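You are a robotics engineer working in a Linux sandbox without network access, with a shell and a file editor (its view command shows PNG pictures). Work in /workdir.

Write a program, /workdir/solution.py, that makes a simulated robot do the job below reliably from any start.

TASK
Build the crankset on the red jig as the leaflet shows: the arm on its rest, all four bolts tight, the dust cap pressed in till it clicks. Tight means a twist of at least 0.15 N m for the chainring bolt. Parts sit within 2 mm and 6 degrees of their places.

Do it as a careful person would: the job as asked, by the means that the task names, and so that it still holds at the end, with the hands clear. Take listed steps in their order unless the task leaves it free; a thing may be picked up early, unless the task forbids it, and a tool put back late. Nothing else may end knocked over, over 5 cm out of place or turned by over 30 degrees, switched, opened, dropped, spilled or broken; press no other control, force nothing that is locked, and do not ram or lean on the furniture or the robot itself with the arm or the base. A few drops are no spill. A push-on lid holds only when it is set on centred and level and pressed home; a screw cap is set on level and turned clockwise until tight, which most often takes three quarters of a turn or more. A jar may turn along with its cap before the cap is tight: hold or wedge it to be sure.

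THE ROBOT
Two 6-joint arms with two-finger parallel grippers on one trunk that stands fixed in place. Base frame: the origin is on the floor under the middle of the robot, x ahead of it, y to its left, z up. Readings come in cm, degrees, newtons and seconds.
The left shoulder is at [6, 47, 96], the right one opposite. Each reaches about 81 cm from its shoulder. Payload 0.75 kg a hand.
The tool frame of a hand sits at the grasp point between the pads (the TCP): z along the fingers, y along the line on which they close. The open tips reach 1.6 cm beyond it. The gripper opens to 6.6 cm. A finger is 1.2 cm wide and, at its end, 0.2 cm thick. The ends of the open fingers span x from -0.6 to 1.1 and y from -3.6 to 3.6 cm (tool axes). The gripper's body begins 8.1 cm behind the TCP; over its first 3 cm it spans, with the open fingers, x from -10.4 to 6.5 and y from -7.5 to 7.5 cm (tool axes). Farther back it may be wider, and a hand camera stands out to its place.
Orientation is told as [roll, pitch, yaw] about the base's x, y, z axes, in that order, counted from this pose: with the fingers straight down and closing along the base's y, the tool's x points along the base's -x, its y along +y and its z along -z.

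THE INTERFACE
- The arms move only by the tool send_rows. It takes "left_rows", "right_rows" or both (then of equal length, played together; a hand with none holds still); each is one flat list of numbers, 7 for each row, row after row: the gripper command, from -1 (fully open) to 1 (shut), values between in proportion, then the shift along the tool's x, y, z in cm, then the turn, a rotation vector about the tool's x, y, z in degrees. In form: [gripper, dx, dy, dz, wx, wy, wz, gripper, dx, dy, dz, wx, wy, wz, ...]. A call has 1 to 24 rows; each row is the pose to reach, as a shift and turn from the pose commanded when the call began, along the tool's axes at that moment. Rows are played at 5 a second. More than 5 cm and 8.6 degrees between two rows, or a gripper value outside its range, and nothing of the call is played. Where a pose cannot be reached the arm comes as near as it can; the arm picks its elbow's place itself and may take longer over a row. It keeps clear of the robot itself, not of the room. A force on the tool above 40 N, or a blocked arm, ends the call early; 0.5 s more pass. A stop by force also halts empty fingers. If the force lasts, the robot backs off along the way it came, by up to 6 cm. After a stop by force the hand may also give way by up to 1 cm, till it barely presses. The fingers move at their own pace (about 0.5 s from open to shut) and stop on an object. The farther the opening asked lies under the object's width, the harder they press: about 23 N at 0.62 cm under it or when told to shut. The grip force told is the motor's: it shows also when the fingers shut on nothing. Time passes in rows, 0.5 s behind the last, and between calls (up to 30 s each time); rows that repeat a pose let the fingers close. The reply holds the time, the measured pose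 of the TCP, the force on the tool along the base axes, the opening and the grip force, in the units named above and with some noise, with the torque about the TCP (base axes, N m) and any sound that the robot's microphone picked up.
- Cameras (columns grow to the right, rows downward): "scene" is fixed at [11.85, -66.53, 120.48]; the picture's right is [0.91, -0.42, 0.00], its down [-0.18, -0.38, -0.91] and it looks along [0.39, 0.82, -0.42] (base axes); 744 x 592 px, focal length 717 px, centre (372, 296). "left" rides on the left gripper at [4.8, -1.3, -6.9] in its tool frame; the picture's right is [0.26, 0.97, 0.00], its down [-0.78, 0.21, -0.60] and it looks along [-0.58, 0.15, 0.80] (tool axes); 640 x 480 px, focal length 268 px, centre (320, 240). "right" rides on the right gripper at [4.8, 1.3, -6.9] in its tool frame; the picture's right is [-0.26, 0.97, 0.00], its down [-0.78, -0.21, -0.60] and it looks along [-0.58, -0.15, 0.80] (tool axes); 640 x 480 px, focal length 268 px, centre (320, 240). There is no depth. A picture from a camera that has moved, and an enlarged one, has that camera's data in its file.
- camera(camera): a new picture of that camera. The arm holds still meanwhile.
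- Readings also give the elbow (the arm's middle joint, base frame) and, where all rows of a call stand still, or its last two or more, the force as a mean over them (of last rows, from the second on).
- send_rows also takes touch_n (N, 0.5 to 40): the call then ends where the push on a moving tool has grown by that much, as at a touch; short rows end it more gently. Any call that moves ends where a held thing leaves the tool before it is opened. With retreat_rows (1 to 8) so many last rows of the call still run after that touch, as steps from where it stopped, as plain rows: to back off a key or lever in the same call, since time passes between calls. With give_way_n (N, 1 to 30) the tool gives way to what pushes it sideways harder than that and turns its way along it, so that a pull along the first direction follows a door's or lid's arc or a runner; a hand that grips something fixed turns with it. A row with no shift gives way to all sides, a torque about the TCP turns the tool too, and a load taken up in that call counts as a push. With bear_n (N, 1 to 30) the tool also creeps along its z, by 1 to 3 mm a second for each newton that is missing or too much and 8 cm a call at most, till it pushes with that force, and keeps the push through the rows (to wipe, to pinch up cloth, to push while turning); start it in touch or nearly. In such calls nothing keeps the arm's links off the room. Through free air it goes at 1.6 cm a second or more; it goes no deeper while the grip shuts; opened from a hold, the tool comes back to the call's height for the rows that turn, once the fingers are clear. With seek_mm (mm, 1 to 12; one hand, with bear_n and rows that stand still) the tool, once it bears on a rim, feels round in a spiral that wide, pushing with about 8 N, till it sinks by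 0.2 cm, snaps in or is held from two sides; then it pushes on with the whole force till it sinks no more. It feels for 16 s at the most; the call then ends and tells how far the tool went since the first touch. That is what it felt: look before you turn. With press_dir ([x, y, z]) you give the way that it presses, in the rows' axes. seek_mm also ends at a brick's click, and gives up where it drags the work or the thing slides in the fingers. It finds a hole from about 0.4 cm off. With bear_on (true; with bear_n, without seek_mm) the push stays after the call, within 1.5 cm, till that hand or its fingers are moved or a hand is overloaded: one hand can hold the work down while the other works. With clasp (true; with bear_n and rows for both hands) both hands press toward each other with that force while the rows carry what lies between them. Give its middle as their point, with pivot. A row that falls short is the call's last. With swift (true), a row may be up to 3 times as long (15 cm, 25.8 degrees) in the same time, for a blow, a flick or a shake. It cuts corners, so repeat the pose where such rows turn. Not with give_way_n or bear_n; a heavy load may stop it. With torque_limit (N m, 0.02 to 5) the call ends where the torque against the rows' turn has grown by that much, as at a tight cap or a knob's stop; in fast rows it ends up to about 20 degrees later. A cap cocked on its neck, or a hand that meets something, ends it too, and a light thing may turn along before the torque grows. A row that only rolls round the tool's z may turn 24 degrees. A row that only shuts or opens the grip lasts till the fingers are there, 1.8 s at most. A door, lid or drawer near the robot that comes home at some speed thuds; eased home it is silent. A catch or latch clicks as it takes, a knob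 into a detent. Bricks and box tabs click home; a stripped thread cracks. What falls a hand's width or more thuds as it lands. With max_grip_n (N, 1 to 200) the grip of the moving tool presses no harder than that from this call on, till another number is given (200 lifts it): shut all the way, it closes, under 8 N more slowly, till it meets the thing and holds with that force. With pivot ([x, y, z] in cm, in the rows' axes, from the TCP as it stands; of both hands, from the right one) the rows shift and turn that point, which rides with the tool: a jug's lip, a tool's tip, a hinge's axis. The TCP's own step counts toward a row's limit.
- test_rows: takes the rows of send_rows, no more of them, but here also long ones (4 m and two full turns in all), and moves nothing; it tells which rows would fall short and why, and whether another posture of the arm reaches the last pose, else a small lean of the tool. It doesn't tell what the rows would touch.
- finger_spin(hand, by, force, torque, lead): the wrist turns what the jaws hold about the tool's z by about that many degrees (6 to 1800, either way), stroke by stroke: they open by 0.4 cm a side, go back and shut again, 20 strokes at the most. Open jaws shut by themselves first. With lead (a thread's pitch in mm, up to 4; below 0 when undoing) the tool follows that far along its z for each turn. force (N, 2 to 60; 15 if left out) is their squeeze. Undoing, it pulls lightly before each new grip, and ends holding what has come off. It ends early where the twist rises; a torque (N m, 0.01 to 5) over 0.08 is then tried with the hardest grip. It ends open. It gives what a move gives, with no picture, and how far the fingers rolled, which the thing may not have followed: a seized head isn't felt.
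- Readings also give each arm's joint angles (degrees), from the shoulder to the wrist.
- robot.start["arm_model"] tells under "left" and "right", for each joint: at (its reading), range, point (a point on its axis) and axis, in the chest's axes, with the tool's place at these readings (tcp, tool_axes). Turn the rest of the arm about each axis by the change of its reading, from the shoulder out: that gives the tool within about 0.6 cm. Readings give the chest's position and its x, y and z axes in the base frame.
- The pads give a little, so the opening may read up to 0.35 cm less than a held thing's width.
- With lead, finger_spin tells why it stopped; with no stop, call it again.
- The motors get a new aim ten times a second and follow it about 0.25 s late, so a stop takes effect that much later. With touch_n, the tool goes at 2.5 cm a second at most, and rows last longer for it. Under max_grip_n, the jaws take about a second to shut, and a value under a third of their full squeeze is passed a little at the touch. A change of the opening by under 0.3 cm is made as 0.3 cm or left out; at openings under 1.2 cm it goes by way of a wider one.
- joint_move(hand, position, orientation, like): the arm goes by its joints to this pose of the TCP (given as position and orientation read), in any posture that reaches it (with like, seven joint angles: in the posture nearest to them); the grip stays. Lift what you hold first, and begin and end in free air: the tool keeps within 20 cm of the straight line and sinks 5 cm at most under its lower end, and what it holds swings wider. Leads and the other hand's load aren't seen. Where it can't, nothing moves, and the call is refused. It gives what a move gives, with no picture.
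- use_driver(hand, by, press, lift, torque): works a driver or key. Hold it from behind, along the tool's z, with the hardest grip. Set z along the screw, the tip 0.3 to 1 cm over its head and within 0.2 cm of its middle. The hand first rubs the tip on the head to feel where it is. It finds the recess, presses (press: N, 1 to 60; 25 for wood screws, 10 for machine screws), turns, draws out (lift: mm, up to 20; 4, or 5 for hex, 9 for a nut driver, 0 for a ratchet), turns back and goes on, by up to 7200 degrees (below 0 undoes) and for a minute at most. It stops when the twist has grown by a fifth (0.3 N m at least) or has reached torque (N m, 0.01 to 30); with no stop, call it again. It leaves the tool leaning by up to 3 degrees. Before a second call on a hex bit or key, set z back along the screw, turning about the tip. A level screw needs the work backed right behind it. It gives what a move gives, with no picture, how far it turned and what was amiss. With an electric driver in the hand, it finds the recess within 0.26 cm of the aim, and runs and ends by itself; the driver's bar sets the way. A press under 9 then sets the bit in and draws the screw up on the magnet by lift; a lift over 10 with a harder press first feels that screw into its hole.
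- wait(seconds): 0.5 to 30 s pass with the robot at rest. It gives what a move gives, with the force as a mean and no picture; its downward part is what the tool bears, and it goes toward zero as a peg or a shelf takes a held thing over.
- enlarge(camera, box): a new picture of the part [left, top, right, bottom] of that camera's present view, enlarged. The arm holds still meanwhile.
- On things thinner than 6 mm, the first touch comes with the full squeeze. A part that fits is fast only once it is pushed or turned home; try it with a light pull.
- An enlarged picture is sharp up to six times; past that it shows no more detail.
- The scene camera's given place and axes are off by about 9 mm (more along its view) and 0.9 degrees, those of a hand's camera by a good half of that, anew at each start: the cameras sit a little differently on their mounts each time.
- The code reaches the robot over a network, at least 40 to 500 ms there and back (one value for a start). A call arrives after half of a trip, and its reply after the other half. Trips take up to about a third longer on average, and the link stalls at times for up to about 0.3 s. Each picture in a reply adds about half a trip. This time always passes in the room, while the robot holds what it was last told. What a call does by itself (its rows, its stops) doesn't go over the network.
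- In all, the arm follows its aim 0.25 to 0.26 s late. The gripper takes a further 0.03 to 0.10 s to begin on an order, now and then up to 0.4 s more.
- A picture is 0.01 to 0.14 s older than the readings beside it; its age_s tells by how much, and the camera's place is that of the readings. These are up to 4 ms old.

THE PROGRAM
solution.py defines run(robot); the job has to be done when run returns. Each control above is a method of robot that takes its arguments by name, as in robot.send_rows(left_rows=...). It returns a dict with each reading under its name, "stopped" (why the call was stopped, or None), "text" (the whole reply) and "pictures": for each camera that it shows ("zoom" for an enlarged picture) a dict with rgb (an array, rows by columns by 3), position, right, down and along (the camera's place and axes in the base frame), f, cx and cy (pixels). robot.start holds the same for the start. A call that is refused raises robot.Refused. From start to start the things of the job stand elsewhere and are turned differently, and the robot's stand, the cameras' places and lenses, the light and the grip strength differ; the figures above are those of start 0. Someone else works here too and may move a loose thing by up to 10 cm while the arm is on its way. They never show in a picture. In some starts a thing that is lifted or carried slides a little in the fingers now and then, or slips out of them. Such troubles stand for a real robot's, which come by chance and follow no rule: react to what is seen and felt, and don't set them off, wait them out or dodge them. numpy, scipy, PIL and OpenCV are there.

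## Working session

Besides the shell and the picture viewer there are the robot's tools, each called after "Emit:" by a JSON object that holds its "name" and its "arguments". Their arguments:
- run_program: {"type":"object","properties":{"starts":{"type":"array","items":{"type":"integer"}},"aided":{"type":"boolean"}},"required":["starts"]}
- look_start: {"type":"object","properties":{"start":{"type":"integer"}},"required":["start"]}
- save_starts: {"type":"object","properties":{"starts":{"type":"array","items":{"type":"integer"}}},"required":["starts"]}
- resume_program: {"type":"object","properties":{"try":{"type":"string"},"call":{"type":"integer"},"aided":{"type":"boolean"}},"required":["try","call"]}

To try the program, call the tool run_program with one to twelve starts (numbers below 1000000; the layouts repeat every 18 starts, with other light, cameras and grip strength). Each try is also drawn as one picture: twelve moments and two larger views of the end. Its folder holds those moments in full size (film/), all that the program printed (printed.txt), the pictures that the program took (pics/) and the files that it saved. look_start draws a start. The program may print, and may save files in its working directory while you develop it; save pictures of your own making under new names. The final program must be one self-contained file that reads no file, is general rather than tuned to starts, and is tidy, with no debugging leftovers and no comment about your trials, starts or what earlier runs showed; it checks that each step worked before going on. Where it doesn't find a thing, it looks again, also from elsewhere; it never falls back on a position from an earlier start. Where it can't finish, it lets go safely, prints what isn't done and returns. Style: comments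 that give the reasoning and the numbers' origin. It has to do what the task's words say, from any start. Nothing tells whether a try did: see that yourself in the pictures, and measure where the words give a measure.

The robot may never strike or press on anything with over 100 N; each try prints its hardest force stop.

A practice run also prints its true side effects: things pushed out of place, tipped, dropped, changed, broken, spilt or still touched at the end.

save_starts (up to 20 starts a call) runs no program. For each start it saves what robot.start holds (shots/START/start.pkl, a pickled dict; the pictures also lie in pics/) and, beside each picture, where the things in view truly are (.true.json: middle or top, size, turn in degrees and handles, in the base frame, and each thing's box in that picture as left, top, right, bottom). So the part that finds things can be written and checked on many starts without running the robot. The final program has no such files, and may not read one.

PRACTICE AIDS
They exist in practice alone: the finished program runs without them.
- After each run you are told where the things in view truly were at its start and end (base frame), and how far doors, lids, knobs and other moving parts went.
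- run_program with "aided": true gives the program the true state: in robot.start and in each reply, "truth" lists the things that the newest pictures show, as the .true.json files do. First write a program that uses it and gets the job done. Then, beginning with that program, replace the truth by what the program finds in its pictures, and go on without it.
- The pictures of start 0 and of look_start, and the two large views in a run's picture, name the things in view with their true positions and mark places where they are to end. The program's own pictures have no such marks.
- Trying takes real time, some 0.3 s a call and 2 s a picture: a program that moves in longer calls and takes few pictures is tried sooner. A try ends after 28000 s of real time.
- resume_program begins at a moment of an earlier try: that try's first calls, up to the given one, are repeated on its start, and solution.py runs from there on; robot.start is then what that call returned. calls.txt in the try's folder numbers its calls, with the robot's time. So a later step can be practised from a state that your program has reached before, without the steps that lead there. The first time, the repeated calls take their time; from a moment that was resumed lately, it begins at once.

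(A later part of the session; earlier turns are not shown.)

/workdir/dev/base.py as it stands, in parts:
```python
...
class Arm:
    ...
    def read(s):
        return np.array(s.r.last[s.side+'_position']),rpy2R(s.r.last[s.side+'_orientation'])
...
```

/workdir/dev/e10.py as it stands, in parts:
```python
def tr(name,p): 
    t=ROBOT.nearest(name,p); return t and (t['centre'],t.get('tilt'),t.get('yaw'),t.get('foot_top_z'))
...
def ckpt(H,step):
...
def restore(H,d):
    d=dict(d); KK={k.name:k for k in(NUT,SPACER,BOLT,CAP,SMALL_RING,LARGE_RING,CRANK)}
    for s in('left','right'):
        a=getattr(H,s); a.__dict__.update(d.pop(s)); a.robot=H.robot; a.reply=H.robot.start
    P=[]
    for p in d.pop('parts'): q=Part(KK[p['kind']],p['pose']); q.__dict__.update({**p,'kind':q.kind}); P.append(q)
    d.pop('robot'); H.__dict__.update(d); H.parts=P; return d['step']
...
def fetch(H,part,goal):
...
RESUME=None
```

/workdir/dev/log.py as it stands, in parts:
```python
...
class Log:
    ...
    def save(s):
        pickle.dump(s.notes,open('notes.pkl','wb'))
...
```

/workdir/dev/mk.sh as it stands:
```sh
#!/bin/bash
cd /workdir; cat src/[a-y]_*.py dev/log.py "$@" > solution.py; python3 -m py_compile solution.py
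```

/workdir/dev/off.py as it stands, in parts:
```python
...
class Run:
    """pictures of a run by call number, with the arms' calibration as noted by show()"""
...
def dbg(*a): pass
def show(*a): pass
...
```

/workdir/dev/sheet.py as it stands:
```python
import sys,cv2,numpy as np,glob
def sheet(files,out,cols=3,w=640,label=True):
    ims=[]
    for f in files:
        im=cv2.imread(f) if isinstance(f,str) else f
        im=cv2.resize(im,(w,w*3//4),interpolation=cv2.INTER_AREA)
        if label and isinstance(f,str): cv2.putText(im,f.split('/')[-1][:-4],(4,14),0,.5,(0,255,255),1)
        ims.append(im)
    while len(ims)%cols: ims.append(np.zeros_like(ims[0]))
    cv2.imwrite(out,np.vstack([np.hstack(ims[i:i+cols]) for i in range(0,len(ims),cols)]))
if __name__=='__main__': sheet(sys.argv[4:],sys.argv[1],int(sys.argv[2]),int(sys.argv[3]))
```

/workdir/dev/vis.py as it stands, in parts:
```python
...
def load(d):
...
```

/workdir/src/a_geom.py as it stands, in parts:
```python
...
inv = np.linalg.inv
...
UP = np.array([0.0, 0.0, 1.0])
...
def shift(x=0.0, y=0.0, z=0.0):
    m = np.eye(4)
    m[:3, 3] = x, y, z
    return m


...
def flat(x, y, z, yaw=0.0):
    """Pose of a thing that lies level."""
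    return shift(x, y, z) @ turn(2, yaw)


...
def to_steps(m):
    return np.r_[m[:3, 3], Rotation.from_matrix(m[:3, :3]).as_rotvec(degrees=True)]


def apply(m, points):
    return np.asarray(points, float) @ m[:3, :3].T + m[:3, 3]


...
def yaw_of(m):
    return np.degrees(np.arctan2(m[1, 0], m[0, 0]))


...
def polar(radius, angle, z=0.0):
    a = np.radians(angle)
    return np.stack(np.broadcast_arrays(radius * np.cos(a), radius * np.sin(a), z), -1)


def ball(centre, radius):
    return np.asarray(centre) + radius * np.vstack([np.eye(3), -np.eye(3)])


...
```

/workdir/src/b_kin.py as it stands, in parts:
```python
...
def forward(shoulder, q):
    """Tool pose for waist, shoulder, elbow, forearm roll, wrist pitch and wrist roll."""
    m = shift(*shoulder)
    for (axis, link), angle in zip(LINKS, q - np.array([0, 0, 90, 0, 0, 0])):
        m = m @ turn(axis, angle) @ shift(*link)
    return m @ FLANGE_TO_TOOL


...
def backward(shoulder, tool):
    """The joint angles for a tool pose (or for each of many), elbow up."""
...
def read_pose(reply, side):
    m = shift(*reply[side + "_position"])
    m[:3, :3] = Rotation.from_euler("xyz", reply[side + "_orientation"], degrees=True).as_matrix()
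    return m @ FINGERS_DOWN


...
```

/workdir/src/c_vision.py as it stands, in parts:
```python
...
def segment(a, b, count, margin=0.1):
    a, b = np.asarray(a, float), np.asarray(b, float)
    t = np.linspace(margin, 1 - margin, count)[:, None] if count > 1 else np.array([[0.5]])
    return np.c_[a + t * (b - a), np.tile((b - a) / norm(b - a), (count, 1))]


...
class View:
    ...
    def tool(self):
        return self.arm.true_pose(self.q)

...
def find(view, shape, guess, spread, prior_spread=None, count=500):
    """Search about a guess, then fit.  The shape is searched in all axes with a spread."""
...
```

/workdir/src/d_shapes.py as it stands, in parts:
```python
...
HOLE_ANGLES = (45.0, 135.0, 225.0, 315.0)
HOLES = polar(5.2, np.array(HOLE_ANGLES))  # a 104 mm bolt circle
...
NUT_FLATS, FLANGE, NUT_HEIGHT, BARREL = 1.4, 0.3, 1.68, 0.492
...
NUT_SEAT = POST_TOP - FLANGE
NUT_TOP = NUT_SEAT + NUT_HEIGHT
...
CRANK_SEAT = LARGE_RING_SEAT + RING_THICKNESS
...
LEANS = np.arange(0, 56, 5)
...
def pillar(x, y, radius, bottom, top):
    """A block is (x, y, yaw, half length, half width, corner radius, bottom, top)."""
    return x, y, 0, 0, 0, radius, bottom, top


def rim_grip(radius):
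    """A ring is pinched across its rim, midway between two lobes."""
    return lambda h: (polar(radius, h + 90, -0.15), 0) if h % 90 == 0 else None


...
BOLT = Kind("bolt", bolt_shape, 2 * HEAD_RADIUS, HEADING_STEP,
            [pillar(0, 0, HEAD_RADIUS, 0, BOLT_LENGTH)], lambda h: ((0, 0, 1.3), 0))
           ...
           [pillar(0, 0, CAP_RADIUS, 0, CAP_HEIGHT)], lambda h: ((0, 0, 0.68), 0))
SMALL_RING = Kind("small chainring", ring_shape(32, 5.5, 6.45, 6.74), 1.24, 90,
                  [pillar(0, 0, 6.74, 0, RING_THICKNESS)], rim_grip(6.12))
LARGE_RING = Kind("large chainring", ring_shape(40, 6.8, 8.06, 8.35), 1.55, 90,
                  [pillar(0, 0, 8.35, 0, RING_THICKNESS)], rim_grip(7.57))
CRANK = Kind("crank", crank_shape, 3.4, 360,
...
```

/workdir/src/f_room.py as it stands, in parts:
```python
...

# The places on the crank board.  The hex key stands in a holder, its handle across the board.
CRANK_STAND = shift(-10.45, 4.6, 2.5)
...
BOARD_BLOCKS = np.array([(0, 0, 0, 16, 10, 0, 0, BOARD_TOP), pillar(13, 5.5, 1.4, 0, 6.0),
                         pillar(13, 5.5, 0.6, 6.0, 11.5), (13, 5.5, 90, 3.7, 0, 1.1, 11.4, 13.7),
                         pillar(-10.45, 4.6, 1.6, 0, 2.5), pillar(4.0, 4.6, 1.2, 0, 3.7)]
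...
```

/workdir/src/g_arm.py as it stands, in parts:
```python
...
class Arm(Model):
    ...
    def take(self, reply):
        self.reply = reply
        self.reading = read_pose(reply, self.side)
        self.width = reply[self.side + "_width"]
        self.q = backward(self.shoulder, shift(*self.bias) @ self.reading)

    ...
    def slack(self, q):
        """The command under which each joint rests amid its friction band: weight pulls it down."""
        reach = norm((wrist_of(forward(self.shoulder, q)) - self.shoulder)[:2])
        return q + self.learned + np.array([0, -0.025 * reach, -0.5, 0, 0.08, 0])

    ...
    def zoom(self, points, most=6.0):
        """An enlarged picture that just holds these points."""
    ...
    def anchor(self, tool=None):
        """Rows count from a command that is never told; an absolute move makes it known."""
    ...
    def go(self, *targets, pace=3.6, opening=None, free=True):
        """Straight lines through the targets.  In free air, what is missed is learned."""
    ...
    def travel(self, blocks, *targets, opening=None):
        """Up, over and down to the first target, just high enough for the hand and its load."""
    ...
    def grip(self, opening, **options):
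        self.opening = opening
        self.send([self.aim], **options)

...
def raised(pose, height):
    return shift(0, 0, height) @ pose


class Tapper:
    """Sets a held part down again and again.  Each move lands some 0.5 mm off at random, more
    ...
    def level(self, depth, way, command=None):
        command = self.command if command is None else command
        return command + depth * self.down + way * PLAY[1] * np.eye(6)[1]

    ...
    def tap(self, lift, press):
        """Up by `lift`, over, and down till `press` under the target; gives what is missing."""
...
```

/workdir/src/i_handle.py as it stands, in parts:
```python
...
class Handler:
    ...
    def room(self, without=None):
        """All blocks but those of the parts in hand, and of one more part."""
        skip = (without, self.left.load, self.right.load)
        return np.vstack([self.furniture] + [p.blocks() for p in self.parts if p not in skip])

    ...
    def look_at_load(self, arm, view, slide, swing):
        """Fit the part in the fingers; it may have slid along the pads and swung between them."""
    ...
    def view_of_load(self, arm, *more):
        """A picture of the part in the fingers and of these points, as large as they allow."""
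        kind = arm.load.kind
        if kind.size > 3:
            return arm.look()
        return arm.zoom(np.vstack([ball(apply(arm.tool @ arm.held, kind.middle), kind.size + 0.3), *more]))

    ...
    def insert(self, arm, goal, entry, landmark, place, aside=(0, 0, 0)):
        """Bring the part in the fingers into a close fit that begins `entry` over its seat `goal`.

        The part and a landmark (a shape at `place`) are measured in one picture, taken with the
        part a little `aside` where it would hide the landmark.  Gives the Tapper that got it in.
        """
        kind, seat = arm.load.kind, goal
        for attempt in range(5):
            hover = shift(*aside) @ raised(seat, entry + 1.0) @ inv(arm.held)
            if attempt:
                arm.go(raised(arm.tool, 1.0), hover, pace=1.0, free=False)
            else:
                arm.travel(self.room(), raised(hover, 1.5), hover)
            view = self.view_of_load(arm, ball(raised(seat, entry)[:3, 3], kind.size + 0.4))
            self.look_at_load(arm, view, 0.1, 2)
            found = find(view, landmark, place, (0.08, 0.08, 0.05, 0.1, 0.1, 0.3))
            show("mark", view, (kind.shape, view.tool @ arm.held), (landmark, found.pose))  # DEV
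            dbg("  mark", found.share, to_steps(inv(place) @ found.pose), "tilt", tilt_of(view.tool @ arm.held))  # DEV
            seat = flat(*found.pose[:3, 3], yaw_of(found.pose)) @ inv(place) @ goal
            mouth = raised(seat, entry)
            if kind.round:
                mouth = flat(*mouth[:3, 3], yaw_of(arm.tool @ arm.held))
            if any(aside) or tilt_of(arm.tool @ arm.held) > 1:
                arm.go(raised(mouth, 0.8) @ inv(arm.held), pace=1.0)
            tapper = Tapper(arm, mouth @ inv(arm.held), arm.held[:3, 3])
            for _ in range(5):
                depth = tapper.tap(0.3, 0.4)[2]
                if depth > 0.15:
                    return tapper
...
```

Emit:
{"name": "run_program", "arguments": {"starts": [5,13,1], "aided": true}}

```text
start 5: the program ran to its end; ended at 53 s after 24 calls; force stops 0; side effects: none; picture: runs/013_start5/film.png
truly, at the start (base frame, cm): small chainring middle [41.3, 45.3, 77.0], turned -103.0 degrees; large chainring middle [45.4, 63.2, 77.0], turned -103.0 degrees; crank middle [48.6, -11.5, 77.8], turned -89.0 degrees; sleeve nut middle [29.5, -19.9, 74.8], turned 8.0 degrees; chainring spacer middle [40.5, -13.3, 76.9], turned -89.0 degrees; sleeve nut middle [36.8, -26.2, 76.5], turned -25.0 degrees; chainring spacer middle [40.5, -17.3, 76.9], turned -89.0 degrees; sleeve nut middle [33.9, 13.0, 74.8], turned -64.0 degrees; chainring spacer middle [40.5, -21.3, 76.9], turned -89.0 degrees; sleeve nut middle [36.0, -30.7, 76.5], turned -105.0 degrees; chainring spacer middle [40.6, -25.3, 76.9], turned -89.0 degrees; dust cap middle [33.8, 19.7, 74.6], turned 80.0 degrees; chainring bolt middle [36.1, -1.3, 76.9], turned -89.0 degrees; chainring bolt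 middle [36.2, -5.3, 76.9], turned -89.0 degrees; chainring bolt middle [40.3, -1.3, 76.9], turned -89.0 degrees; chainring bolt middle [40.4, -5.3, 76.9], turned -89.0 degrees
truly, at the end (base frame, cm): small chainring middle [41.3, 45.3, 77.0], turned -103.0 degrees; large chainring middle [45.4, 63.2, 77.0], turned -103.0 degrees; crank middle [48.6, -11.5, 77.8], turned -89.0 degrees; sleeve nut middle [32.0, -25.9, 74.8], turned -14.0 degrees; chainring spacer middle [40.5, -13.3, 76.9], turned -89.0 degrees; sleeve nut middle [36.8, -26.2, 76.5], turned -25.0 degrees; chainring spacer middle [40.5, -17.3, 76.9], turned -89.0 degrees; chainring spacer middle [40.5, -21.3, 76.9], turned -89.0 degrees; sleeve nut middle [36.0, -30.7, 76.5], turned -105.0 degrees; chainring spacer middle [40.6, -25.3, 76.9], turned -89.0 degrees; chainring bolt middle [40.3, -1.3, 76.9], turned -89.0 degrees; chainring bolt middle [40.4, -5.3, 76.9], turned -89.0 degrees; crank board middle [44.1, -15.3, 77.1], turned -89.0 degrees; t-handle hex key middle [49.7, -28.7, 81.6], turned -89.0 degrees; blue lead middle [57.6, -27.6, 74.3]; blue plug middle [55.5, -37.1, 74.6], turned 0.0 degrees

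start 13: the program ran to its end; ended at 88 s after 55 calls; force stops 1, the hardest at 45 N; side effects: crk key is still touched; picture: runs/013_start13/film.png
truly, at the start (base frame, cm): small chainring middle [47.7, 37.6, 77.0], turned -85.0 degrees; large chainring middle [46.2, 55.9, 77.0], turned -85.0 degrees; crank middle [47.2, -17.0, 77.8], turned -88.0 degrees; sleeve nut middle [27.9, -7.3, 74.8], turned -99.0 degrees; chainring spacer middle [39.1, -19.0, 76.9], turned -88.0 degrees; sleeve nut middle [29.3, -13.7, 74.8], turned 100.0 degrees; chainring spacer middle [39.2, -23.0, 76.9], turned -88.0 degrees; sleeve nut middle [43.7, -38.8, 74.8], turned 18.0 degrees; chainring spacer middle [39.4, -27.0, 76.9], turned -88.0 degrees; sleeve nut middle [35.0, -34.0, 76.5], turned 16.0 degrees; chainring spacer middle [39.5, -31.0, 76.9], turned -88.0 degrees; dust cap middle [31.4, -0.1, 74.6], turned 8.0 degrees; chainring bolt middle [34.5, -7.2, 76.9], turned -88.0 degrees; chainring bolt middle [34.6, -11.2, 76.9], turned -88.0 degrees; chainring bolt middle [38.7, -7.0, 76.9], turned -88.0 degrees; chainring bolt middle [38.8, -11.0, 76.9], turned -88.0 degrees
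truly, at the end (base frame, cm): small chainring middle [47.7, 37.6, 77.0], turned -85.0 degrees; large chainring middle [46.2, 55.9, 77.0], turned -85.0 degrees; crank middle [47.2, -17.0, 77.8], turned -88.0 degrees; sleeve nut middle [51.7, 12.7, 78.8], turned -90.0 degrees; chainring spacer middle [39.1, -19.0, 76.9], turned -88.0 degrees; sleeve nut middle [51.7, 20.1, 78.8], turned 151.0 degrees; chainring spacer middle [39.2, -23.0, 76.9], turned -88.0 degrees; sleeve nut middle [43.7, -38.8, 74.8], turned 18.0 degrees; chainring spacer middle [39.4, -27.0, 76.9], turned -88.0 degrees; sleeve nut middle [35.0, -34.0, 76.5], turned 16.0 degrees; chainring spacer middle [39.5, -31.0, 76.9], turned -88.0 degrees; dust cap middle [31.4, -0.1, 74.6], turned 8.0 degrees; chainring bolt middle [34.5, -7.2, 76.9], turned -88.0 degrees; chainring bolt middle [34.6, -11.2, 76.9], turned -88.0 degrees; chainring bolt middle [38.7, -7.0, 76.9], turned -88.0 degrees; chainring bolt middle [38.8, -11.0, 76.9], turned -88.0 degrees

start 1: the program crashed; ended at 229 s after 150 calls; force stops 0; side effects: none; picture: runs/013_start1/film.png
truly, at the start (base frame, cm): small chainring middle [50.9, 40.0, 77.0], turned -82.0 degrees; large chainring middle [48.3, 58.2, 77.0], turned -82.0 degrees; crank middle [52.9, -16.4, 77.8], turned -91.0 degrees; sleeve nut middle [32.9, 2.6, 74.8], turned -2.0 degrees; chainring spacer middle [44.7, -18.0, 76.9], turned -91.0 degrees; sleeve nut middle [33.3, 12.0, 74.8], turned -25.0 degrees; chainring spacer middle [44.6, -22.0, 76.9], turned -91.0 degrees; sleeve nut middle [35.0, -15.1, 74.8], turned 180.0 degrees; chainring spacer middle [44.6, -26.0, 76.9], turned -91.0 degrees; sleeve nut middle [41.5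, -35.0, 76.5], turned 33.0 degrees; chainring spacer middle [44.5, -30.0, 76.9], turned -91.0 degrees; dust cap middle [36.2, -37.1, 74.6], turned 18.0 degrees; chainring bolt middle [40.6, -6.0, 76.9], turned -91.0 degrees; chainring bolt middle [40.6, -10.0, 76.9], turned -91.0 degrees; chainring bolt middle [44.8, -6.0, 76.9], turned -91.0 degrees; chainring bolt middle [44.8, -10.0, 76.9], turned -91.0 degrees
truly, at the end (base frame, cm): small chainring middle [53.0, 21.3, 78.4], turned -90.0 degrees; large chainring middle [48.3, 58.2, 77.0], turned -82.0 degrees; crank middle [52.9, -16.4, 77.8], turned -91.0 degrees; sleeve nut middle [56.7, 17.7, 78.8], turned 30.0 degrees; chainring spacer middle [44.7, -18.0, 76.9], turned -91.0 degrees; sleeve nut middle [56.7, 25.1, 78.8], turned 30.0 degrees; chainring spacer middle [44.6, -22.0, 76.9], turned -91.0 degrees; sleeve nut middle [49.3, 17.7, 78.8], turned 150.0 degrees; chainring spacer middle [44.6, -26.0, 76.9], turned -91.0 degrees; sleeve nut middle [49.4, 25.0, 78.8], turned 150.0 degrees; dust cap middle [36.2, -37.1, 74.6], turned 18.0 degrees; chainring bolt middle [40.6, -6.0, 76.9], turned -91.0 degrees; chainring bolt middle [40.6, -10.0, 76.9], turned -91.0 degrees; chainring bolt middle [44.8, -6.0, 76.9], turned -91.0 degrees; chainring bolt middle [44.8, -10.0, 76.9], turned -91.0 degrees; crank board middle [48.3, -20.1, 77.1], turned -91.0 degrees
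Traceback (most recent call last):
  File "solution.py", line 1457, in run
    ckpt(H,i); step(H,i)
               ~~~~^^^^^
  File "solution.py", line 1446, in step
    goal=fetch(H,part,goal); dbg(' held',tr(name,part.pose[:3,3]))
  File "solution.py", line 1434, in fetch
    H.set_down(R,H.pick(R,part,s))
                 ~~~~~~^^^^^^^^^^
  File "solution.py", line 1286, in pick
    found = self.sight(arm, part, 1.2)
  File "solution.py", line 1262, in sight
    for pose in scan(view, kind.shape, guess, radius, yaws)),
                ~~~~^^^^^^^^^^^^^^^^^^^^^^^^^^^^^^^^^^^^^^^
  File "solution.py", line 457, in scan
    edges = shape(apply(inv(pose), view.camera[:3, 3]))
  File "solution.py", line 553, in spacer_shape
    wall(eye, SPACER_RADIUS, 0, SPACER_HEIGHT, 0, 18),
    ~~~~^^^^^^^^^^^^^^^^^^^^^^^^^^^^^^^^^^^^^^^^^^^^^
  File "solution.py", line 230, in wall
    return np.vstack([segment(polar(radius, a, bottom), polar(radius, a, top), sides, 0.15)
                      ~~~~~~~^^^^^^^^^^^^^^^^^^^^^^^^^^^^^^^^^^^^^^^^^^^^^^^^^^^^^^^^^^^^^^
  File "solution.py", line 193, in segment
    return np.c_[a + t * (b - a), np.tile((b - a) / norm(b - a), (count, 1))]
           ~~~~~^^^^^^^^^^^^^^^^^^^^^^^^^^^^^^^^^^^^^^^^^^^^^^^^^^^^^^^^^^^^^
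ValueError: all the input array dimensions except for the concatenation axis must match exactly, but along dimension 0, the array at index 0 has size 1 and the array at index 1 has size 0
```

```bash
cd /workdir; cut -c1-140 runs/013_start1/dbg.txt | tail -n +28; tail -4 runs/013_start13/dbg.txt| cut -c1-330; ls runs/013_start13/film
```

```text
[48 77]      tap [-1.23  0.12 -0.9 ] 0.058
[49 79]      tap [-1.76  0.26 -0.91] 0.063
[50 81]      tap [-0.38  0.02 -0.49] 0.052
[51 82]      tap [0.51 0.32 1.71] 0.054
[55 86]   sight sleeve nut 0.722 [-0.01  0.    0.1   0.05 -0.01  0.34]
[55 86]  END [56.56 25.12 77.9 ] ([56.7, 25.1, 78.8], 0, 30.0, [78.0, 79.7])
[55 86] == 2 sleeve nut
[55 86]  direct cost 5.138
[57 91]   sight sleeve nut 0.877 [ -0.48   0.2    0.05   0.02   0.01 -30.76]
[57 91]   grasp 4.918 lean 34.98 q [-65.92  62.23  51.53   6.7   32.89  -9.4 ]
[59 94]      tap [-0.7   0.72  0.71] 0.277
[60 95]   gripped [0.04 0.09 0.07 0.28] width 0.87 33.4
[61 97]  held ([34.9, -15.1, 76.9], 0, 179.0, [76.0, 77.7])
[63 101]   load 0.926 [-0.02 -0.02  0.05  0.09 -0.03  0.18]
[63 101]   mark 0.714 [ 0.06 -0.05 -0.03  0.02  0.02  0.02] tilt 0.16
[64 103]      tap [-0.82 -0.26 -0.87] 0.172
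[65 104]      tap [-1.59 -0.62 -0.48] -0.254
[66 106]      tap [-0.29 -0.59 -0.26] -0.081
[67 108]      tap [-0.35 -0.45 -0.36] -0.081
[68 109]      tap [ 0.01 -1.04 -0.15] 0.018
[70 110]   load 0.904 [-0.    0.   -0.   -0.45  0.58  0.12]
[70 110]   mark 0.857 [ 0.05 -0.04 -0.04 -0.01  0.05 -0.02] tilt 0.946
[71 112]      tap [-0.19 -0.56 -0.33] 0.043
[72 114]      tap [-0.41 -0.78 -0.33] 0.17
[73 115]      tap [-1.22 -0.79 -0.54] -0.042
[74 117]      tap [-1.74 -0.4  -0.65] -0.002
[75 119]      tap [-1.56  0.08 -0.75] -0.185
[77 120]   load 0.947 [ 0.    0.   -0.01  0.55 -0.12  0.06]
[77 120]   mark 0.75 [ 0.05 -0.04 -0.02 -0.01  0.02 -0.04] tilt 0.489
[78 122]      tap [-1.72 -0.1  -0.57] 0.12
[79 123]      tap [-1.77 -0.81 -0.77] -0.081
[80 125]      tap [-0.36 -0.88 -0.45] -0.134
[81 126]      tap [-0.7  -0.68 -0.66] -0.166
[82 128]      tap [ 0.36 -0.9   2.18] 0.053
[86 132]   sight sleeve nut 0.664 [-0.06 -0.01  0.11  0.05  0.04 15.58]
[86 132]  END [49.16 17.82 77.9 ] ([49.3, 17.7, 78.8], 0, 150.0, [78.0, 79.7])
[86 132] == 3 sleeve nut
[86 132]  direct cost inf
[86 132]  relay [37.74  3.57 74.  ]
[89 139]   sight sleeve nut 0.942 [-0.17  0.1   0.16  0.1   0.04  2.85]
[89 139]   grasp 1.201 lean 9.917 q [ 22.67  22.31 120.07 -14.3   32.03  59.71]
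[91 143]      tap [ 2.46 -0.04  0.92] 0.126
[92 144]      tap [-2.14 -0.38  0.42] -0.254
[93 146]      tap [-0.45 -0.69 -0.88] 0.001
[94 147]   gripped [-0.02 -0.08 -0.09  0.  ] width 0.87 33.5
[97 153]   load 0.862 [-0.05 -0.01 -0.01 -0.33  0.   -0.03]
[99 155]   down [-0.09 -0.2  -0.3  -0.04] [-4.3, -7.6, 9.0]
[105 167]   sight sleeve nut 0.942 [ 0.04  0.18  0.03 -0.02 -0.03 -0.61]
[105 167]   grasp 0.037 lean 0.038 q [-53.63  52.91  63.42   1.07  65.08   6.96]
[107 170]   gripped [ 0.11 -0.09 -0.02 -0.02] width 0.87 32.9
[108 171]  held ([38.2, 3.4, 77.1], 1, 119.0, [76.2, 77.9])
[110 174]   load 0.885 [-0.   -0.01  0.02  0.03 -0.28 -0.06]
[110 174]   mark 0.714 [-0.02  0.   -0.03 -0.01  0.01  0.06] tilt 0.277
[111 176]      tap [-0.06 -0.21 -0.48] -0.195
[112 177]      tap [-0.31  0.14 -0.28] 0.402
[113 179]      tap [-0.43  0.27 -0.8 ] -0.005
[114 181]      tap [-0.09  0.28 -0.49] 0.0
[115 182]      tap [-1.74  0.42 -1.01] -0.105
[117 183]   load 0.883 [-0.    0.   -0.   -0.01  0.17 -0.08]
[117 183]   mark 0.735 [ 0.01 -0.02 -0.02  0.01  0.01 -0.07] tilt 1.248
[119 186]      tap [-0.39 -0.35 -0.73] -0.109
[120 188]      tap [-0.59  0.15 -0.94] 0.289
[121 189]      tap [-0.94  0.62 -0.73] 0.092
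[122 191]      tap [-0.52  0.68 -0.62] -0.002
[123 192]      tap [-0.74  0.69 -0.72] -0.101
[125 194]   load 0.808 [ 0.    0.   -0.01 -0.02 -0.26  0.12]
[125 194]   mark 0.73 [ 0.01  0.01 -0.02 -0.01  0.    0.03] tilt 0.733
[126 195]      tap [ 0.7  -0.24  2.17] 0.12
[130 199]   sight sleeve nut 0.825 [ 0.01  0.01  0.1   0.02 -0.05  0.4 ]
[130 199]  END [49.2  25.17 77.9 ] ([49.4, 25.1, 78.8], 0, 150.0, [78.0, 79.7])
[130 199] == 4 small chainring
[130 199]  direct cost 0.05
[132 202]   sight small chainring 0.667 [-0.07  0.   -0.03  0.07  0.03 -0.15]
[132 202]   grasp 0.05 lean 0.072 q [-1.53 34.17 95.73  1.09 51.43 -9.74]
[134 205]      tap [0.84 0.03 2.06] 0.338
[135 206]      tap [-0.6   0.18 -1.57] -0.167
[136 208]      tap [0.5  0.41 1.04] -0.168
[137 210]      tap [-0.15  0.29  0.04] -0.168
[138 211]   gripped [-0.01  0.03  0.   -0.17] width 0.81 32.6
[139 212]  held ([51.0, 40.0, 79.4], 0, -81.0, [79.2, 79.6])
[141 215]   load 0.659 [-0.   -0.07 -0.06  0.2  -0.23 -0.76]
[141 215]   mark 0.333 [ 0.01 -0.02  0.01  0.    0.02 -0.23] tilt 0.436
[142 217]      tap [0.92 0.58 5.38] 0.011
[143 218]  seat [-0.01  0.03  1.27 -0.  ] 1.38
[147 222]   sight small chainring 0.604 [ 0.01  0.02  0.09  0.06 -0.09 -0.22]
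[147 222]  END [52.86 21.47 78.2 ] ([53.0, 21.3, 78.4], 0, -90.0, [78.3, 78.6])
[147 222] == 5 spacer
[147 222]  direct cost inf
[147 222]  relay [37.74  3.57 74.  ]
[51 78]  relay [35.74 -1.93 74.  ]
[54 86]   sight sleeve nut 0.884 [  0.06   0.03   0.12   0.02  -0.06 -13.15]
[54 86]   grasp 2.862 lean 4.997 q [ 13.63  30.17 109.03  -6.47  45.06 101.25]
[55 88] MISHAP the right arm stopped: stopped in row 3 (right hand): the force on the tool passed its limit at 45 N (the readings are from after the stop); the commanded pose is now the measured one
00_0s.png
01_7s.png
02_19s.png
03_26s.png
04_32s.png
05_40s.png
06_51s.png
07_60s.png
08_68s.png
09_75s.png
10_88s.png
11_88s.png
```

```bash
cd /workdir; cat > /tmp/t2.py <<'E'
exec(open('dev/off.py').read())
import re
for run,lo,hi in(('013_start1',62,83),('013_start1',110,127)):
  R=Run(run); a=R.arms['left']; taps={int(m[1]):m[2] for m in re.finditer(r'\[(\d+) \d+\]\s+tap (.*)',open(f'runs/{run}/dbg.txt').read())}
  q0=None
  for i in range(lo,hi):
    n,k,r=R.log[i]
    if 'left_position' in r:
        q=backward(a.shoulder,read_pose(r,'left')); q0=q if q0 is None else q0
        print(i,(q-q0).round(2),r['left_contact_force'],taps.get(i,''))
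  print(q0)
E
python3 /tmp/t2.py; grep -h -B1 -A0 'sight sleeve nut.*\|tap' runs/013_start13/dbg.txt | grep tap | cut -c1-60 | tr '\n' ';' | sed 's/  */ /g'
```

```text
62 [0. 0. 0. 0. 0. 0.] [2.0, 0.1, 4.0] 
64 [ 0.08  1.19 -0.07 -1.64 -0.12  1.19] [-8.7, 4.9, 11.0] [-0.82 -0.26 -0.87] 0.172
65 [ 0.2   1.36 -0.19 -1.94 -0.09  1.01] [-12.2, 6.0, 13.0] [-1.59 -0.62 -0.48] -0.254
66 [ 0.14  1.33 -0.23 -1.45  0.17  0.6 ] [-8.7, 5.0, 10.6] [-0.29 -0.59 -0.26] -0.081
67 [ 0.19  1.34 -0.18 -1.74  0.19  0.87] [-10.1, 6.1, 12.3] [-0.35 -0.45 -0.36] -0.081
68 [ 0.17  1.32 -0.24 -1.29  0.24  0.59] [-1.8, 2.7, 9.1] [ 0.01 -1.04 -0.15] 0.018
69 [-0.61 -0.82  1.05 -0.42 -0.89 -0.28] [13.7, -4.0, -6.5] 
71 [-0.45  0.54  0.9  -0.82 -1.82  1.18] [-15.6, 8.9, 13.7] [-0.19 -0.56 -0.33] 0.043
72 [-0.45  0.5   0.98 -0.88 -1.98  1.5 ] [-3.7, 6.1, 12.9] [-0.41 -0.78 -0.33] 0.17
73 [-0.33  0.73  0.56 -0.96 -1.53  1.13] [-14.3, 8.7, 15.0] [-1.22 -0.79 -0.54] -0.042
74 [-0.31  0.79  0.52 -1.25 -1.55  1.43] [-7.8, 4.9, 12.2] [-1.74 -0.4  -0.65] -0.002
75 [-0.4   0.76  0.5  -1.08 -1.55  0.98] [-4.8, 4.7, 11.3] [-1.56  0.08 -0.75] -0.185
76 [-0.    0.7  -0.58 -0.66  0.35  0.  ] [-4.2, 0.9, -1.1] 
78 [ 0.15  1.77 -1.17 -1.06  0.95 -0.16] [-15.5, 8.3, 12.5] [-1.72 -0.1  -0.57] 0.12
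79 [ 0.18  1.69 -1.1  -0.95  0.85 -0.39] [-8.7, 4.4, 11.4] [-1.77 -0.81 -0.77] -0.081
80 [ 0.23  1.71 -1.12 -0.77  1.22 -0.79] [-9.7, 5.6, 12.8] [-0.36 -0.88 -0.45] -0.134
81 [ 0.22  1.59 -0.84 -1.17  0.85 -0.28] [-11.0, 5.9, 10.7] [-0.7  -0.68 -0.66] -0.166
82 [ 0.31  2.16 -1.37 -0.8   1.57 -0.68] [-6.2, 4.5, 9.1] [ 0.36 -0.9   2.18] 0.053
[-21.98  38.1   89.43 -44.6   48.81  98.56]
111 [0. 0. 0. 0. 0. 0.] [-6.1, 3.5, 12.3] [-0.06 -0.21 -0.48] -0.195
112 [ 0.03  0.13 -0.2  -0.2   0.17  0.73] [-11.1, 5.2, 14.2] [-0.31  0.14 -0.28] 0.402
113 [ 0.07 -0.03 -0.02 -0.34 -0.04  0.44] [-4.6, 2.7, 11.0] [-0.43  0.27 -0.8 ] -0.005
114 [ 0.07  0.15 -0.28 -0.32  0.34  0.42] [-6.1, 4.0, 10.0] [-0.09  0.28 -0.49] 0.0
115 [ 0.02 -0.03 -0.07 -0.25 -0.29  0.24] [-7.5, 3.8, 11.3] [-1.74  0.42 -1.01] -0.105
116 [-0.02 -0.21  0.1  -0.04  1.11  0.31] [8.3, -4.3, -1.8] 
118 [-0.03 -1.19  0.18 -0.03  0.61  0.19] [3.5, -2.7, -4.5] 
119 [-0.02 -0.19  0.26 -0.01 -0.38  0.27] [-0.1, 0.7, 13.2] [-0.39 -0.35 -0.73] -0.109
120 [-0.   -0.11  0.06 -0.22 -0.16  0.8 ] [-12.1, 6.1, 11.6] [-0.59  0.15 -0.94] 0.289
121 [-0.1  -0.02 -0.05 -0.11 -0.13  0.46] [-6.9, 3.9, 13.1] [-0.94  0.62 -0.73] 0.092
122 [-0.11  0.12 -0.29 -0.1   0.27  0.34] [-12.6, 7.0, 12.0] [-0.52  0.68 -0.62] -0.002
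123 [-0.11  0.15 -0.36 -0.1   0.32  0.25] [-4.6, 3.0, 11.4] [-0.74  0.69 -0.72] -0.101
124 [-0.07 -1.08 -0.1  -0.16  0.48  0.31] [10.8, -5.2, -6.2] 
126 [-0.04  0.44 -0.26  0.04  0.21  0.25] [-14.3, 7.2, 10.4] [ 0.7  -0.24  2.17] 0.12
[-27.01  39.17  81.42   1.27  61.36   2.78]
[26 43] tap [2.03 0.44 3.71] 0.062;[27 45] tap [ 0.03 -0.19 1.23] -0.149;[32 52] tap [ 0.82 -0.15 2. ] 0.126;[44 70] tap [-0.47 0.31 -0.48] 0.127;[45 72] tap [-1.19 -0.72 -0.73] -0.312;[46 73] tap [ 0.18 0.28 -0.26] -0.329;[47 75] tap [0.28 0.61 1.98] 0.321;
```

View /workdir/runs/013_start13/film/11_88s.png

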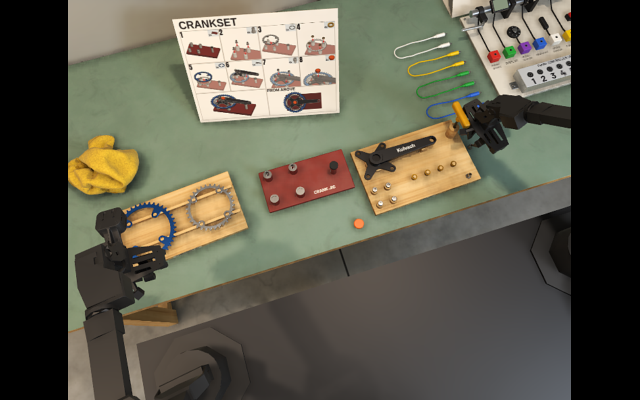

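```bash
cd /workdir; ls runs/013_start1/*.pkl | tr '\n' ' '; sed -n '1,3p;145,149p' runs/013_start1/calls.txt | cut -c1-120
python3 - <<'E'
def sub(p,*pairs):
    p='/workdir/'+p; s=open(p).read()
    for a,b in zip(pairs[::2],pairs[1::2]):
        assert a in s,a
        s=s.replace(a,b)
    open(p,'w').write(s)
sub('src/c_vision.py',"if count > 1 else np.array([[0.5]])","if count != 1 else np.array([[0.5]])")
sub('src/f_room.py',"pillar(13, 5.5, 0.6, 6.0, 11.5), (13, 5.5, 90, 3.7, 0, 1.1, 11.4, 13.7),","(13, 5.5, 90, 3.7, 0, 1.2, 0, 13.7),",
 "The hex key stands in a holder, its handle across the board.","The hex key stands in a holder, its handle across the board;\n# it counts as a wall, since the hand comes down from above.")
sub('src/d_shapes.py',"6.74), 1.24, 90","6.74), 0.95, 90","8.35), 1.55, 90","8.35), 1.26, 90","rim_grip(6.12)","rim_grip(6.05)","rim_grip(7.57)","rim_grip(7.5)")
sub('src/i_handle.py',"for attempt in range(5):\n            hover","for attempt, short in enumerate((0.04, 0.08, 0.0, 0.04, 0.12, -0.04, 0.04, 0.08)):\n            hover",
"            mouth = raised(seat, entry)\n","            # Under load the hand creeps outward, so the aim is a little short, and it is varied.\n            mouth = shift(*polar(-short, arm.q[0], entry)) @ seat\n")
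E
cat > dev/sub.py <<'E'
def sub(p,*pairs):
    p='/workdir/'+p; s=open(p).read()
    for a,b in zip(pairs[::2],pairs[1::2]):
        assert a in s,a
        s=s.replace(a,b)
    open(p,'w').write(s)
def between(p,a,b,new):
    p='/workdir/'+p; s=open(p).read(); i=s.index(a); j=s.index(b,i) if b else len(s); open(p,'w').write(s[:i]+new+s[j:])
E
echo "RESUME='/workdir/runs/013_start1/ck05_147.pkl'" > /tmp/r.py; dev/mk.sh dev/e10.py /tmp/r.py
```

```text
runs/013_start1/ck00_21.pkl runs/013_start1/ck01_37.pkl runs/013_start1/ck02_55.pkl runs/013_start1/ck03_86.pkl runs/013_start1/ck04_130.pkl runs/013_start1/ck05_147.pkl runs/013_start1/notes.pkl 1 0.8 s joint_move
2 3.9 s send_rows
3 4.9 s joint_move
145 219.9 s send_rows
146 221.6 s send_rows
147 221.7 s camera
148 225.2 s send_rows
149 228.5 s send_rows
```

Emit:
{"name": "resume_program", "arguments": {"try": "013_start1", "call": 147, "aided": true}}

```text
start 1: the program ran to its end; ended at 484 s after 165 calls; force stops 0; side effects: none; picture: runs/014_start1/film.png
truly, at the start (base frame, cm): small chainring middle [50.9, 40.0, 77.0], turned -82.0 degrees; large chainring middle [48.3, 58.2, 77.0], turned -82.0 degrees; crank middle [52.9, -16.4, 77.8], turned -91.0 degrees; sleeve nut middle [32.9, 2.6, 74.8], turned -2.0 degrees; chainring spacer middle [44.7, -18.0, 76.9], turned -91.0 degrees; sleeve nut middle [33.3, 12.0, 74.8], turned -25.0 degrees; chainring spacer middle [44.6, -22.0, 76.9], turned -91.0 degrees; sleeve nut middle [35.0, -15.1, 74.8], turned 180.0 degrees; chainring spacer middle [44.6, -26.0, 76.9], turned -91.0 degrees; sleeve nut middle [41.5, -35.0, 76.5], turned 33.0 degrees; chainring spacer middle [44.5, -30.0, 76.9], turned -91.0 degrees; dust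 cap middle [36.2, -37.1, 74.6], turned 18.0 degrees; chainring bolt middle [40.6, -6.0, 76.9], turned -91.0 degrees; chainring bolt middle [40.6, -10.0, 76.9], turned -91.0 degrees; chainring bolt middle [44.8, -6.0, 76.9], turned -91.0 degrees; chainring bolt middle [44.8, -10.0, 76.9], turned -91.0 degrees
truly, at the end (base frame, cm): small chainring middle [53.0, 21.4, 78.4], turned -90.0 degrees; large chainring middle [53.0, 21.4, 79.1], turned -90.0 degrees; crank middle [53.0, 14.6, 80.6], turned -90.0 degrees; sleeve nut middle [56.7, 17.7, 78.8], turned 30.0 degrees; sleeve nut middle [49.3, 17.7, 78.8], turned 150.0 degrees; sleeve nut middle [49.3, 25.1, 78.8], turned 150.0 degrees; chainring spacer middle [49.3, 25.1, 78.8], turned -30.0 degrees; dust cap middle [36.2, -37.1, 74.6], turned 18.0 degrees; chainring bolt middle [40.6, -6.0, 76.9], turned -91.0 degrees; chainring bolt middle [40.5, -10.0, 76.9], turned -91.0 degrees; chainring bolt middle [44.8, -6.1, 76.9], turned -91.0 degrees; chainring bolt middle [44.7, -10.1, 76.9], turned -91.0 degrees; crank jig middle [53.0, 15.0, 77.2], turned -90.0 degrees; crankset leaflet middle [83.5, 16.8, 87.3], turned -95.0 degrees; t-handle hex key middle [53.5, -33.7, 81.6], turned -91.0 degrees; chainring board middle [49.5, 49.8, 75.4], turned -82.0 degrees
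```

```bash
cd /workdir; cut -c1-140 runs/014_start1/dbg.txt | grep -v '     tap' | grep -v 'relay\|direct\|grasp\|gripped' | tail -n 44; grep -c '     tap' runs/014_start1/dbg.txt; python3 dev/sheet.py /tmp/a.png 4 400 $(ls runs/014_start1/v*mark.jpg | tail -5) $(ls runs/014_start1/v*sight.jpg | tail -5 | sed -n '1p;3p;5p')
```

```text
[52 308]  seat [-0.02  0.03  1.01  0.01] 1.08
[56 312]   sight spacer 0.865 [ 0.04 -0.01  0.13  0.   -0.01  0.  ]
[56 312]  END [56.56 25.12 78.5 ] ([56.7, 25.1, 78.8], 0, -27.0, [78.6, 79.0])
[56 312] == 7 spacer
[59 319]   sight spacer 0.948 [ 0.19 -0.12  0.19  0.02  0.01 -0.  ]
[66 330]   load 0.91 [-0.02  0.01 -0.14 -0.64  0.43 -0.  ]
[68 332]   down [-0.31 -0.36 -0.42  0.28] [-8.1, -14.8, 15.3]
[74 344]   sight spacer 0.938 [-0.19 -0.06  0.07 -0.    0.01 -0.  ]
[77 348]  held ([38.7, 3.3, 76.6], 1, -42.0, [76.4, 76.8])
[79 351]   load 0.962 [-0.04 -0.01 -0.01 -0.2   0.   -0.  ]
[79 351]   mark 0.579 [ 0.    0.02  0.05 -0.01  0.01 -0.  ] tilt 0.445
[81 354]  seat [ 0.09 -0.02  0.96  0.03] 1.08
[85 358]   sight spacer 0.865 [-0.08 -0.02  0.13 -0.01 -0.    0.  ]
[85 358]  END [49.16 17.82 78.5 ] ([49.3, 17.7, 78.8], 0, -21.0, [78.6, 78.9])
[85 358] == 8 spacer
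[88 366]   sight spacer 0.969 [ 0.26 -0.11  0.2   0.02  0.01  0.  ]
[95 378]   load 0.91 [-0.03  0.01 -0.11  0.15 -0.02  0.  ]
[97 380]   down [-0.17 -0.22 -0.35  0.07] [-3.4, -6.6, 8.9]
[103 392]   sight spacer 0.927 [-0.14 -0.13  0.09 -0.    0.   -0.  ]
[106 396]  held ([38.3, 3.5, 76.5], 0, -50.0, [76.4, 76.7])
[108 399]   load 0.948 [ 0.07 -0.01  0.03 -0.18  0.26 -0.  ]
[108 399]   mark 0.355 [-0.03 -0.02  0.03 -0.04 -0.06  0.  ] tilt 0.573
[110 402]  seat [-0.05  0.03  0.99  0.11] 1.08
[114 406]   sight spacer 0.844 [ 0.03  0.02  0.11 -0.   -0.    0.  ]
[114 406]  END [49.2  25.17 78.5 ] ([49.4, 25.0, 78.8], 0, -30.0, [78.6, 78.9])
[114 406] == 9 large chainring
[116 409]   sight large chainring 0.746 [-0.12  0.07  0.01 -0.22  0.12 -0.12]
[121 416]  held ([48.3, 58.2, 79.4], 1, -82.0, [79.1, 79.6])
[123 420]   load 0.788 [-0.04 -0.02  0.05  0.35 -0.15 -0.03]
[123 420]   mark 0.394 [ 0.08  0.06  0.02  0.   -0.    0.03] tilt 0.526
[125 423]  seat [ 0.06 -0.03  0.67  0.41] 0.725
[129 426]   sight large chainring 0.723 [ 0.05 -0.02  0.04 -0.18  0.04 -0.26]
[129 426]  END [52.86 21.47 78.86] ([53.0, 21.4, 79.1], 0, -90.0, [79.0, 79.3])
[129 426] == 10 crank
[132 433]   sight crank 0.689 [ 0.   -0.07  0.02  0.    0.18  0.12]
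[140 445]   load 0.637 [ 0.03 -0.01 -0.02 -0.12 -0.53  0.1 ]
[142 448]   down [-0.23 -0.13 -0.55  0.37] [-8.4, -12.2, 19.1]
[148 460]   sight crank 0.551 [ 0.07 -0.21  0.22 -0.05 -0.47 -0.21]
[155 470]  held ([38.0, -3.2, 77.5], 2, -91.0, [75.7, 79.3])
[157 474]   load 0.684 [ 0.01 -0.    0.02  0.57 -2.27  0.26]
[157 474]   mark 0.311 [-0.04 -0.11  0.01  0.01 -0.01  0.04] tilt 2.213
[161 480]  seat [-0.1   0.05  0.44  0.26] 0.425
[165 484]   sight crank 0.558 [ 0.04  0.03 -0.03 -0.17 -0.11 -0.4 ]
[165 484]  END [52.86 21.47 79.16] ([53.0, 14.6, 80.6], 0, -90.0, [79.2, 82.0])
22
```

View /tmp/a.png

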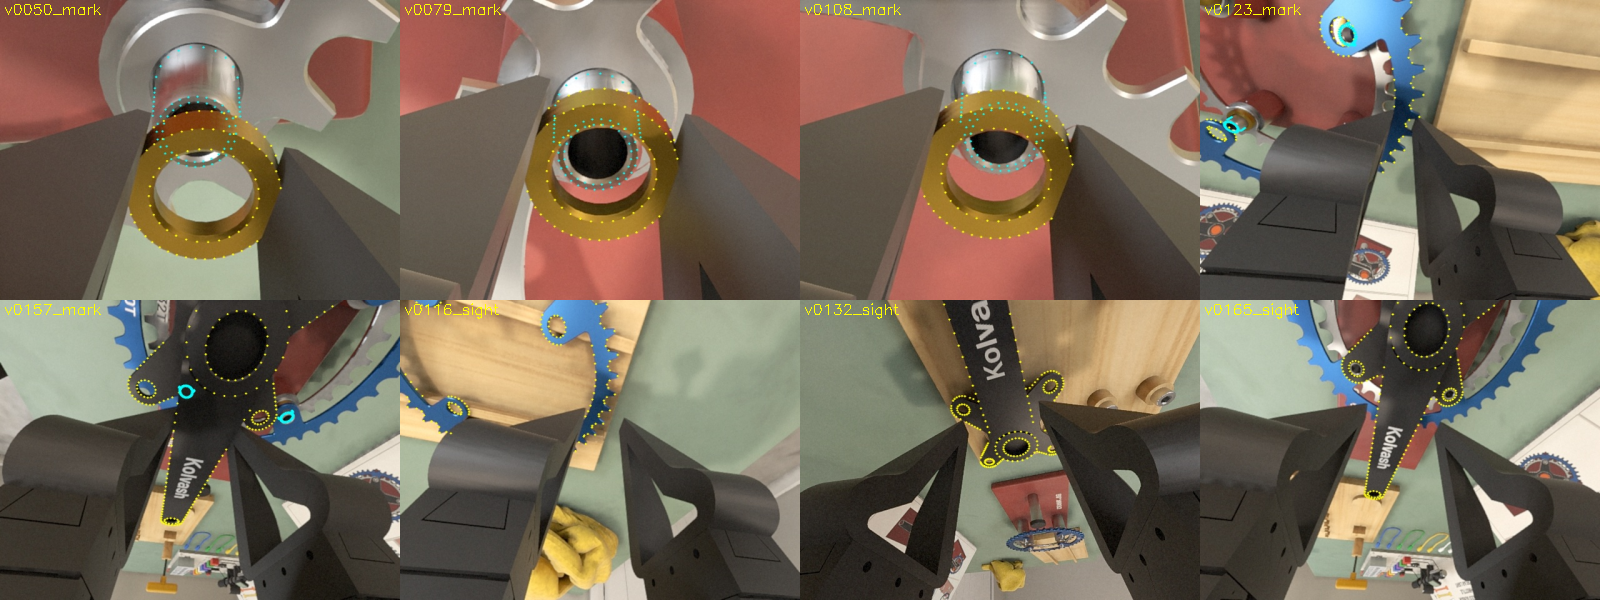

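```bash
cd /workdir; ls runs/014_start1/ck11*; tail -2 runs/014_start1/calls.txt; head -2 runs/014_start1/calls.txt; cat > dev/e11.py <<'E'
def run(robot):
    robot=Log(robot)
    try:
        H=Handler(robot); restore(H,pickle.load(open(RESUME,'rb'))); L,J=H.left,H.J
        BOLT.grasps=BOLT.grasps@shift(.25)
        for bi,h in((11,2),(13,1)):
            part=H.parts[bi]; goal=J@shift(*HOLES[h]+(CRANK_SEAT+.5-1.1)*UP); entry=NUT_TOP-(CRANK_SEAT+.5-1.1)
            dbg('==',goal[:3,3])
            LE=LEANS.copy(); BOLT.costs=np.zeros((36,1))+(LEANS>0)*50*(bi==11)
            goal=fetch(H,part,goal); place=J@flat(*HOLES[h]+NUT_SEAT*UP,HOLE_ANGLES[h])
            hover=raised(goal,entry+.8)@inv(L.held); L.travel(H.room(),raised(hover,1.5),hover)
            v=H.view_of_load(L,ball(raised(goal,entry)[:3,3],1.3)); H.look_at_load(L,v,.1,1)
            f=find(v,lobe_shape,place,(.08,.08,.05,.1,.1,.3)); show('mark',v,(bolt_shape,v.tool@L.held),(lobe_shape,f.pose)); dbg('mark',f.share,to_steps(inv(place)@f.pose))
            mouth=flat(*apply(f.pose,(0,0,NUT_HEIGHT)),yaw_of(L.tool@L.held)); T=Tapper(L,mouth@inv(L.held),L.held[:3,3])
            for i in range(6):
                m=T.tap(.4,.4); v=H.view_of_load(L); dbg(tr('chainring bolt',goal[:3,3]),L.reply['left_contact_force'],L.reply['text'][-150:] if 'ound' in L.reply['text'] else '')
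                if i>2 and m[2]>.1: break
            show('in',v,(bolt_shape,v.tool@L.held))
            if bi==11:
                for by in(360,1800,1800):
                    r=robot.finger_spin(hand='left',by=by,force=15,torque=.3,lead=1.25); L.take(r); dbg(r['text']); v=L.zoom(ball(goal[:3,3]+2*UP,1.6)); show('spun',v); dbg(tr('chainring bolt',goal[:3,3]))
                L.load=None; part.pose=goal; L.aim=forward(L.shoulder,L.slack(L.q)); L.opening=2.5; L.go(raised(L.tool,5),free=False); L.anchor()
    except Mishap as e: dbg('MISHAP',e)
    finally: robot.save()
E
echo "RESUME='/workdir/runs/014_start1/ck11_165.pkl'" > /tmp/r.py; dev/mk.sh dev/e10.py dev/e11.py /tmp/r.py
```

```text
runs/014_start1/ck11_165.pkl
311 484.0 s send_rows
312 484.1 s camera
1 0.8 s joint_move
2 3.9 s send_rows
```

Emit:
{"name": "resume_program", "arguments": {"try": "014_start1", "call": 312, "aided": true}}

```text
start 1: the program ran to its end; ended at 616 s after 71 calls; force stops 0; side effects: crk bolt1 is still touched; picture: runs/015_start1/film.png
truly, at the start (base frame, cm): small chainring middle [50.9, 40.0, 77.0], turned -82.0 degrees; large chainring middle [48.3, 58.2, 77.0], turned -82.0 degrees; crank middle [52.9, -16.4, 77.8], turned -91.0 degrees; sleeve nut middle [32.9, 2.6, 74.8], turned -2.0 degrees; chainring spacer middle [44.7, -18.0, 76.9], turned -91.0 degrees; sleeve nut middle [33.3, 12.0, 74.8], turned -25.0 degrees; chainring spacer middle [44.6, -22.0, 76.9], turned -91.0 degrees; sleeve nut middle [35.0, -15.1, 74.8], turned 180.0 degrees; chainring spacer middle [44.6, -26.0, 76.9], turned -91.0 degrees; sleeve nut middle [41.5, -35.0, 76.5], turned 33.0 degrees; chainring spacer middle [44.5, -30.0, 76.9], turned -91.0 degrees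; dust cap middle [36.2, -37.1, 74.6], turned 18.0 degrees; chainring bolt middle [40.6, -6.0, 76.9], turned -91.0 degrees; chainring bolt middle [40.6, -10.0, 76.9], turned -91.0 degrees; chainring bolt middle [44.8, -6.0, 76.9], turned -91.0 degrees; chainring bolt middle [44.8, -10.0, 76.9], turned -91.0 degrees
truly, at the end (base frame, cm): small chainring middle [53.0, 21.4, 78.5], turned -90.0 degrees; large chainring middle [55.2, 20.2, 78.9], turned -85.0 degrees; crank middle [53.7, 14.2, 81.2], turned -92.0 degrees; sleeve nut middle [56.7, 17.7, 78.8], turned 29.0 degrees; chainring spacer middle [60.6, 17.0, 74.2], turned 169.0 degrees; sleeve nut middle [56.7, 25.0, 78.8], turned 29.0 degrees; sleeve nut middle [49.4, 17.7, 78.8], turned 150.0 degrees; chainring spacer middle [49.4, 17.8, 78.8], turned -26.0 degrees; chainring spacer middle [44.1, -29.9, 76.9], turned -90.0 degrees; dust cap middle [36.2, -37.1, 74.6], turned 18.0 degrees; chainring bolt middle [56.7, 25.0, 81.1], turned -90.0 degrees; chainring bolt middle [44.7, -6.0, 76.9], turned -91.0 degrees; chainring bolt middle [44.6, -10.0, 76.9], turned -91.0 degrees; crank jig middle [53.0, 15.0, 77.2], turned -90.0 degrees; chainring board middle [49.5, 49.8, 75.4], turned -82.0 degrees; crankset leaflet middle [83.5, 16.8, 87.3], turned -95.0 degrees
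```

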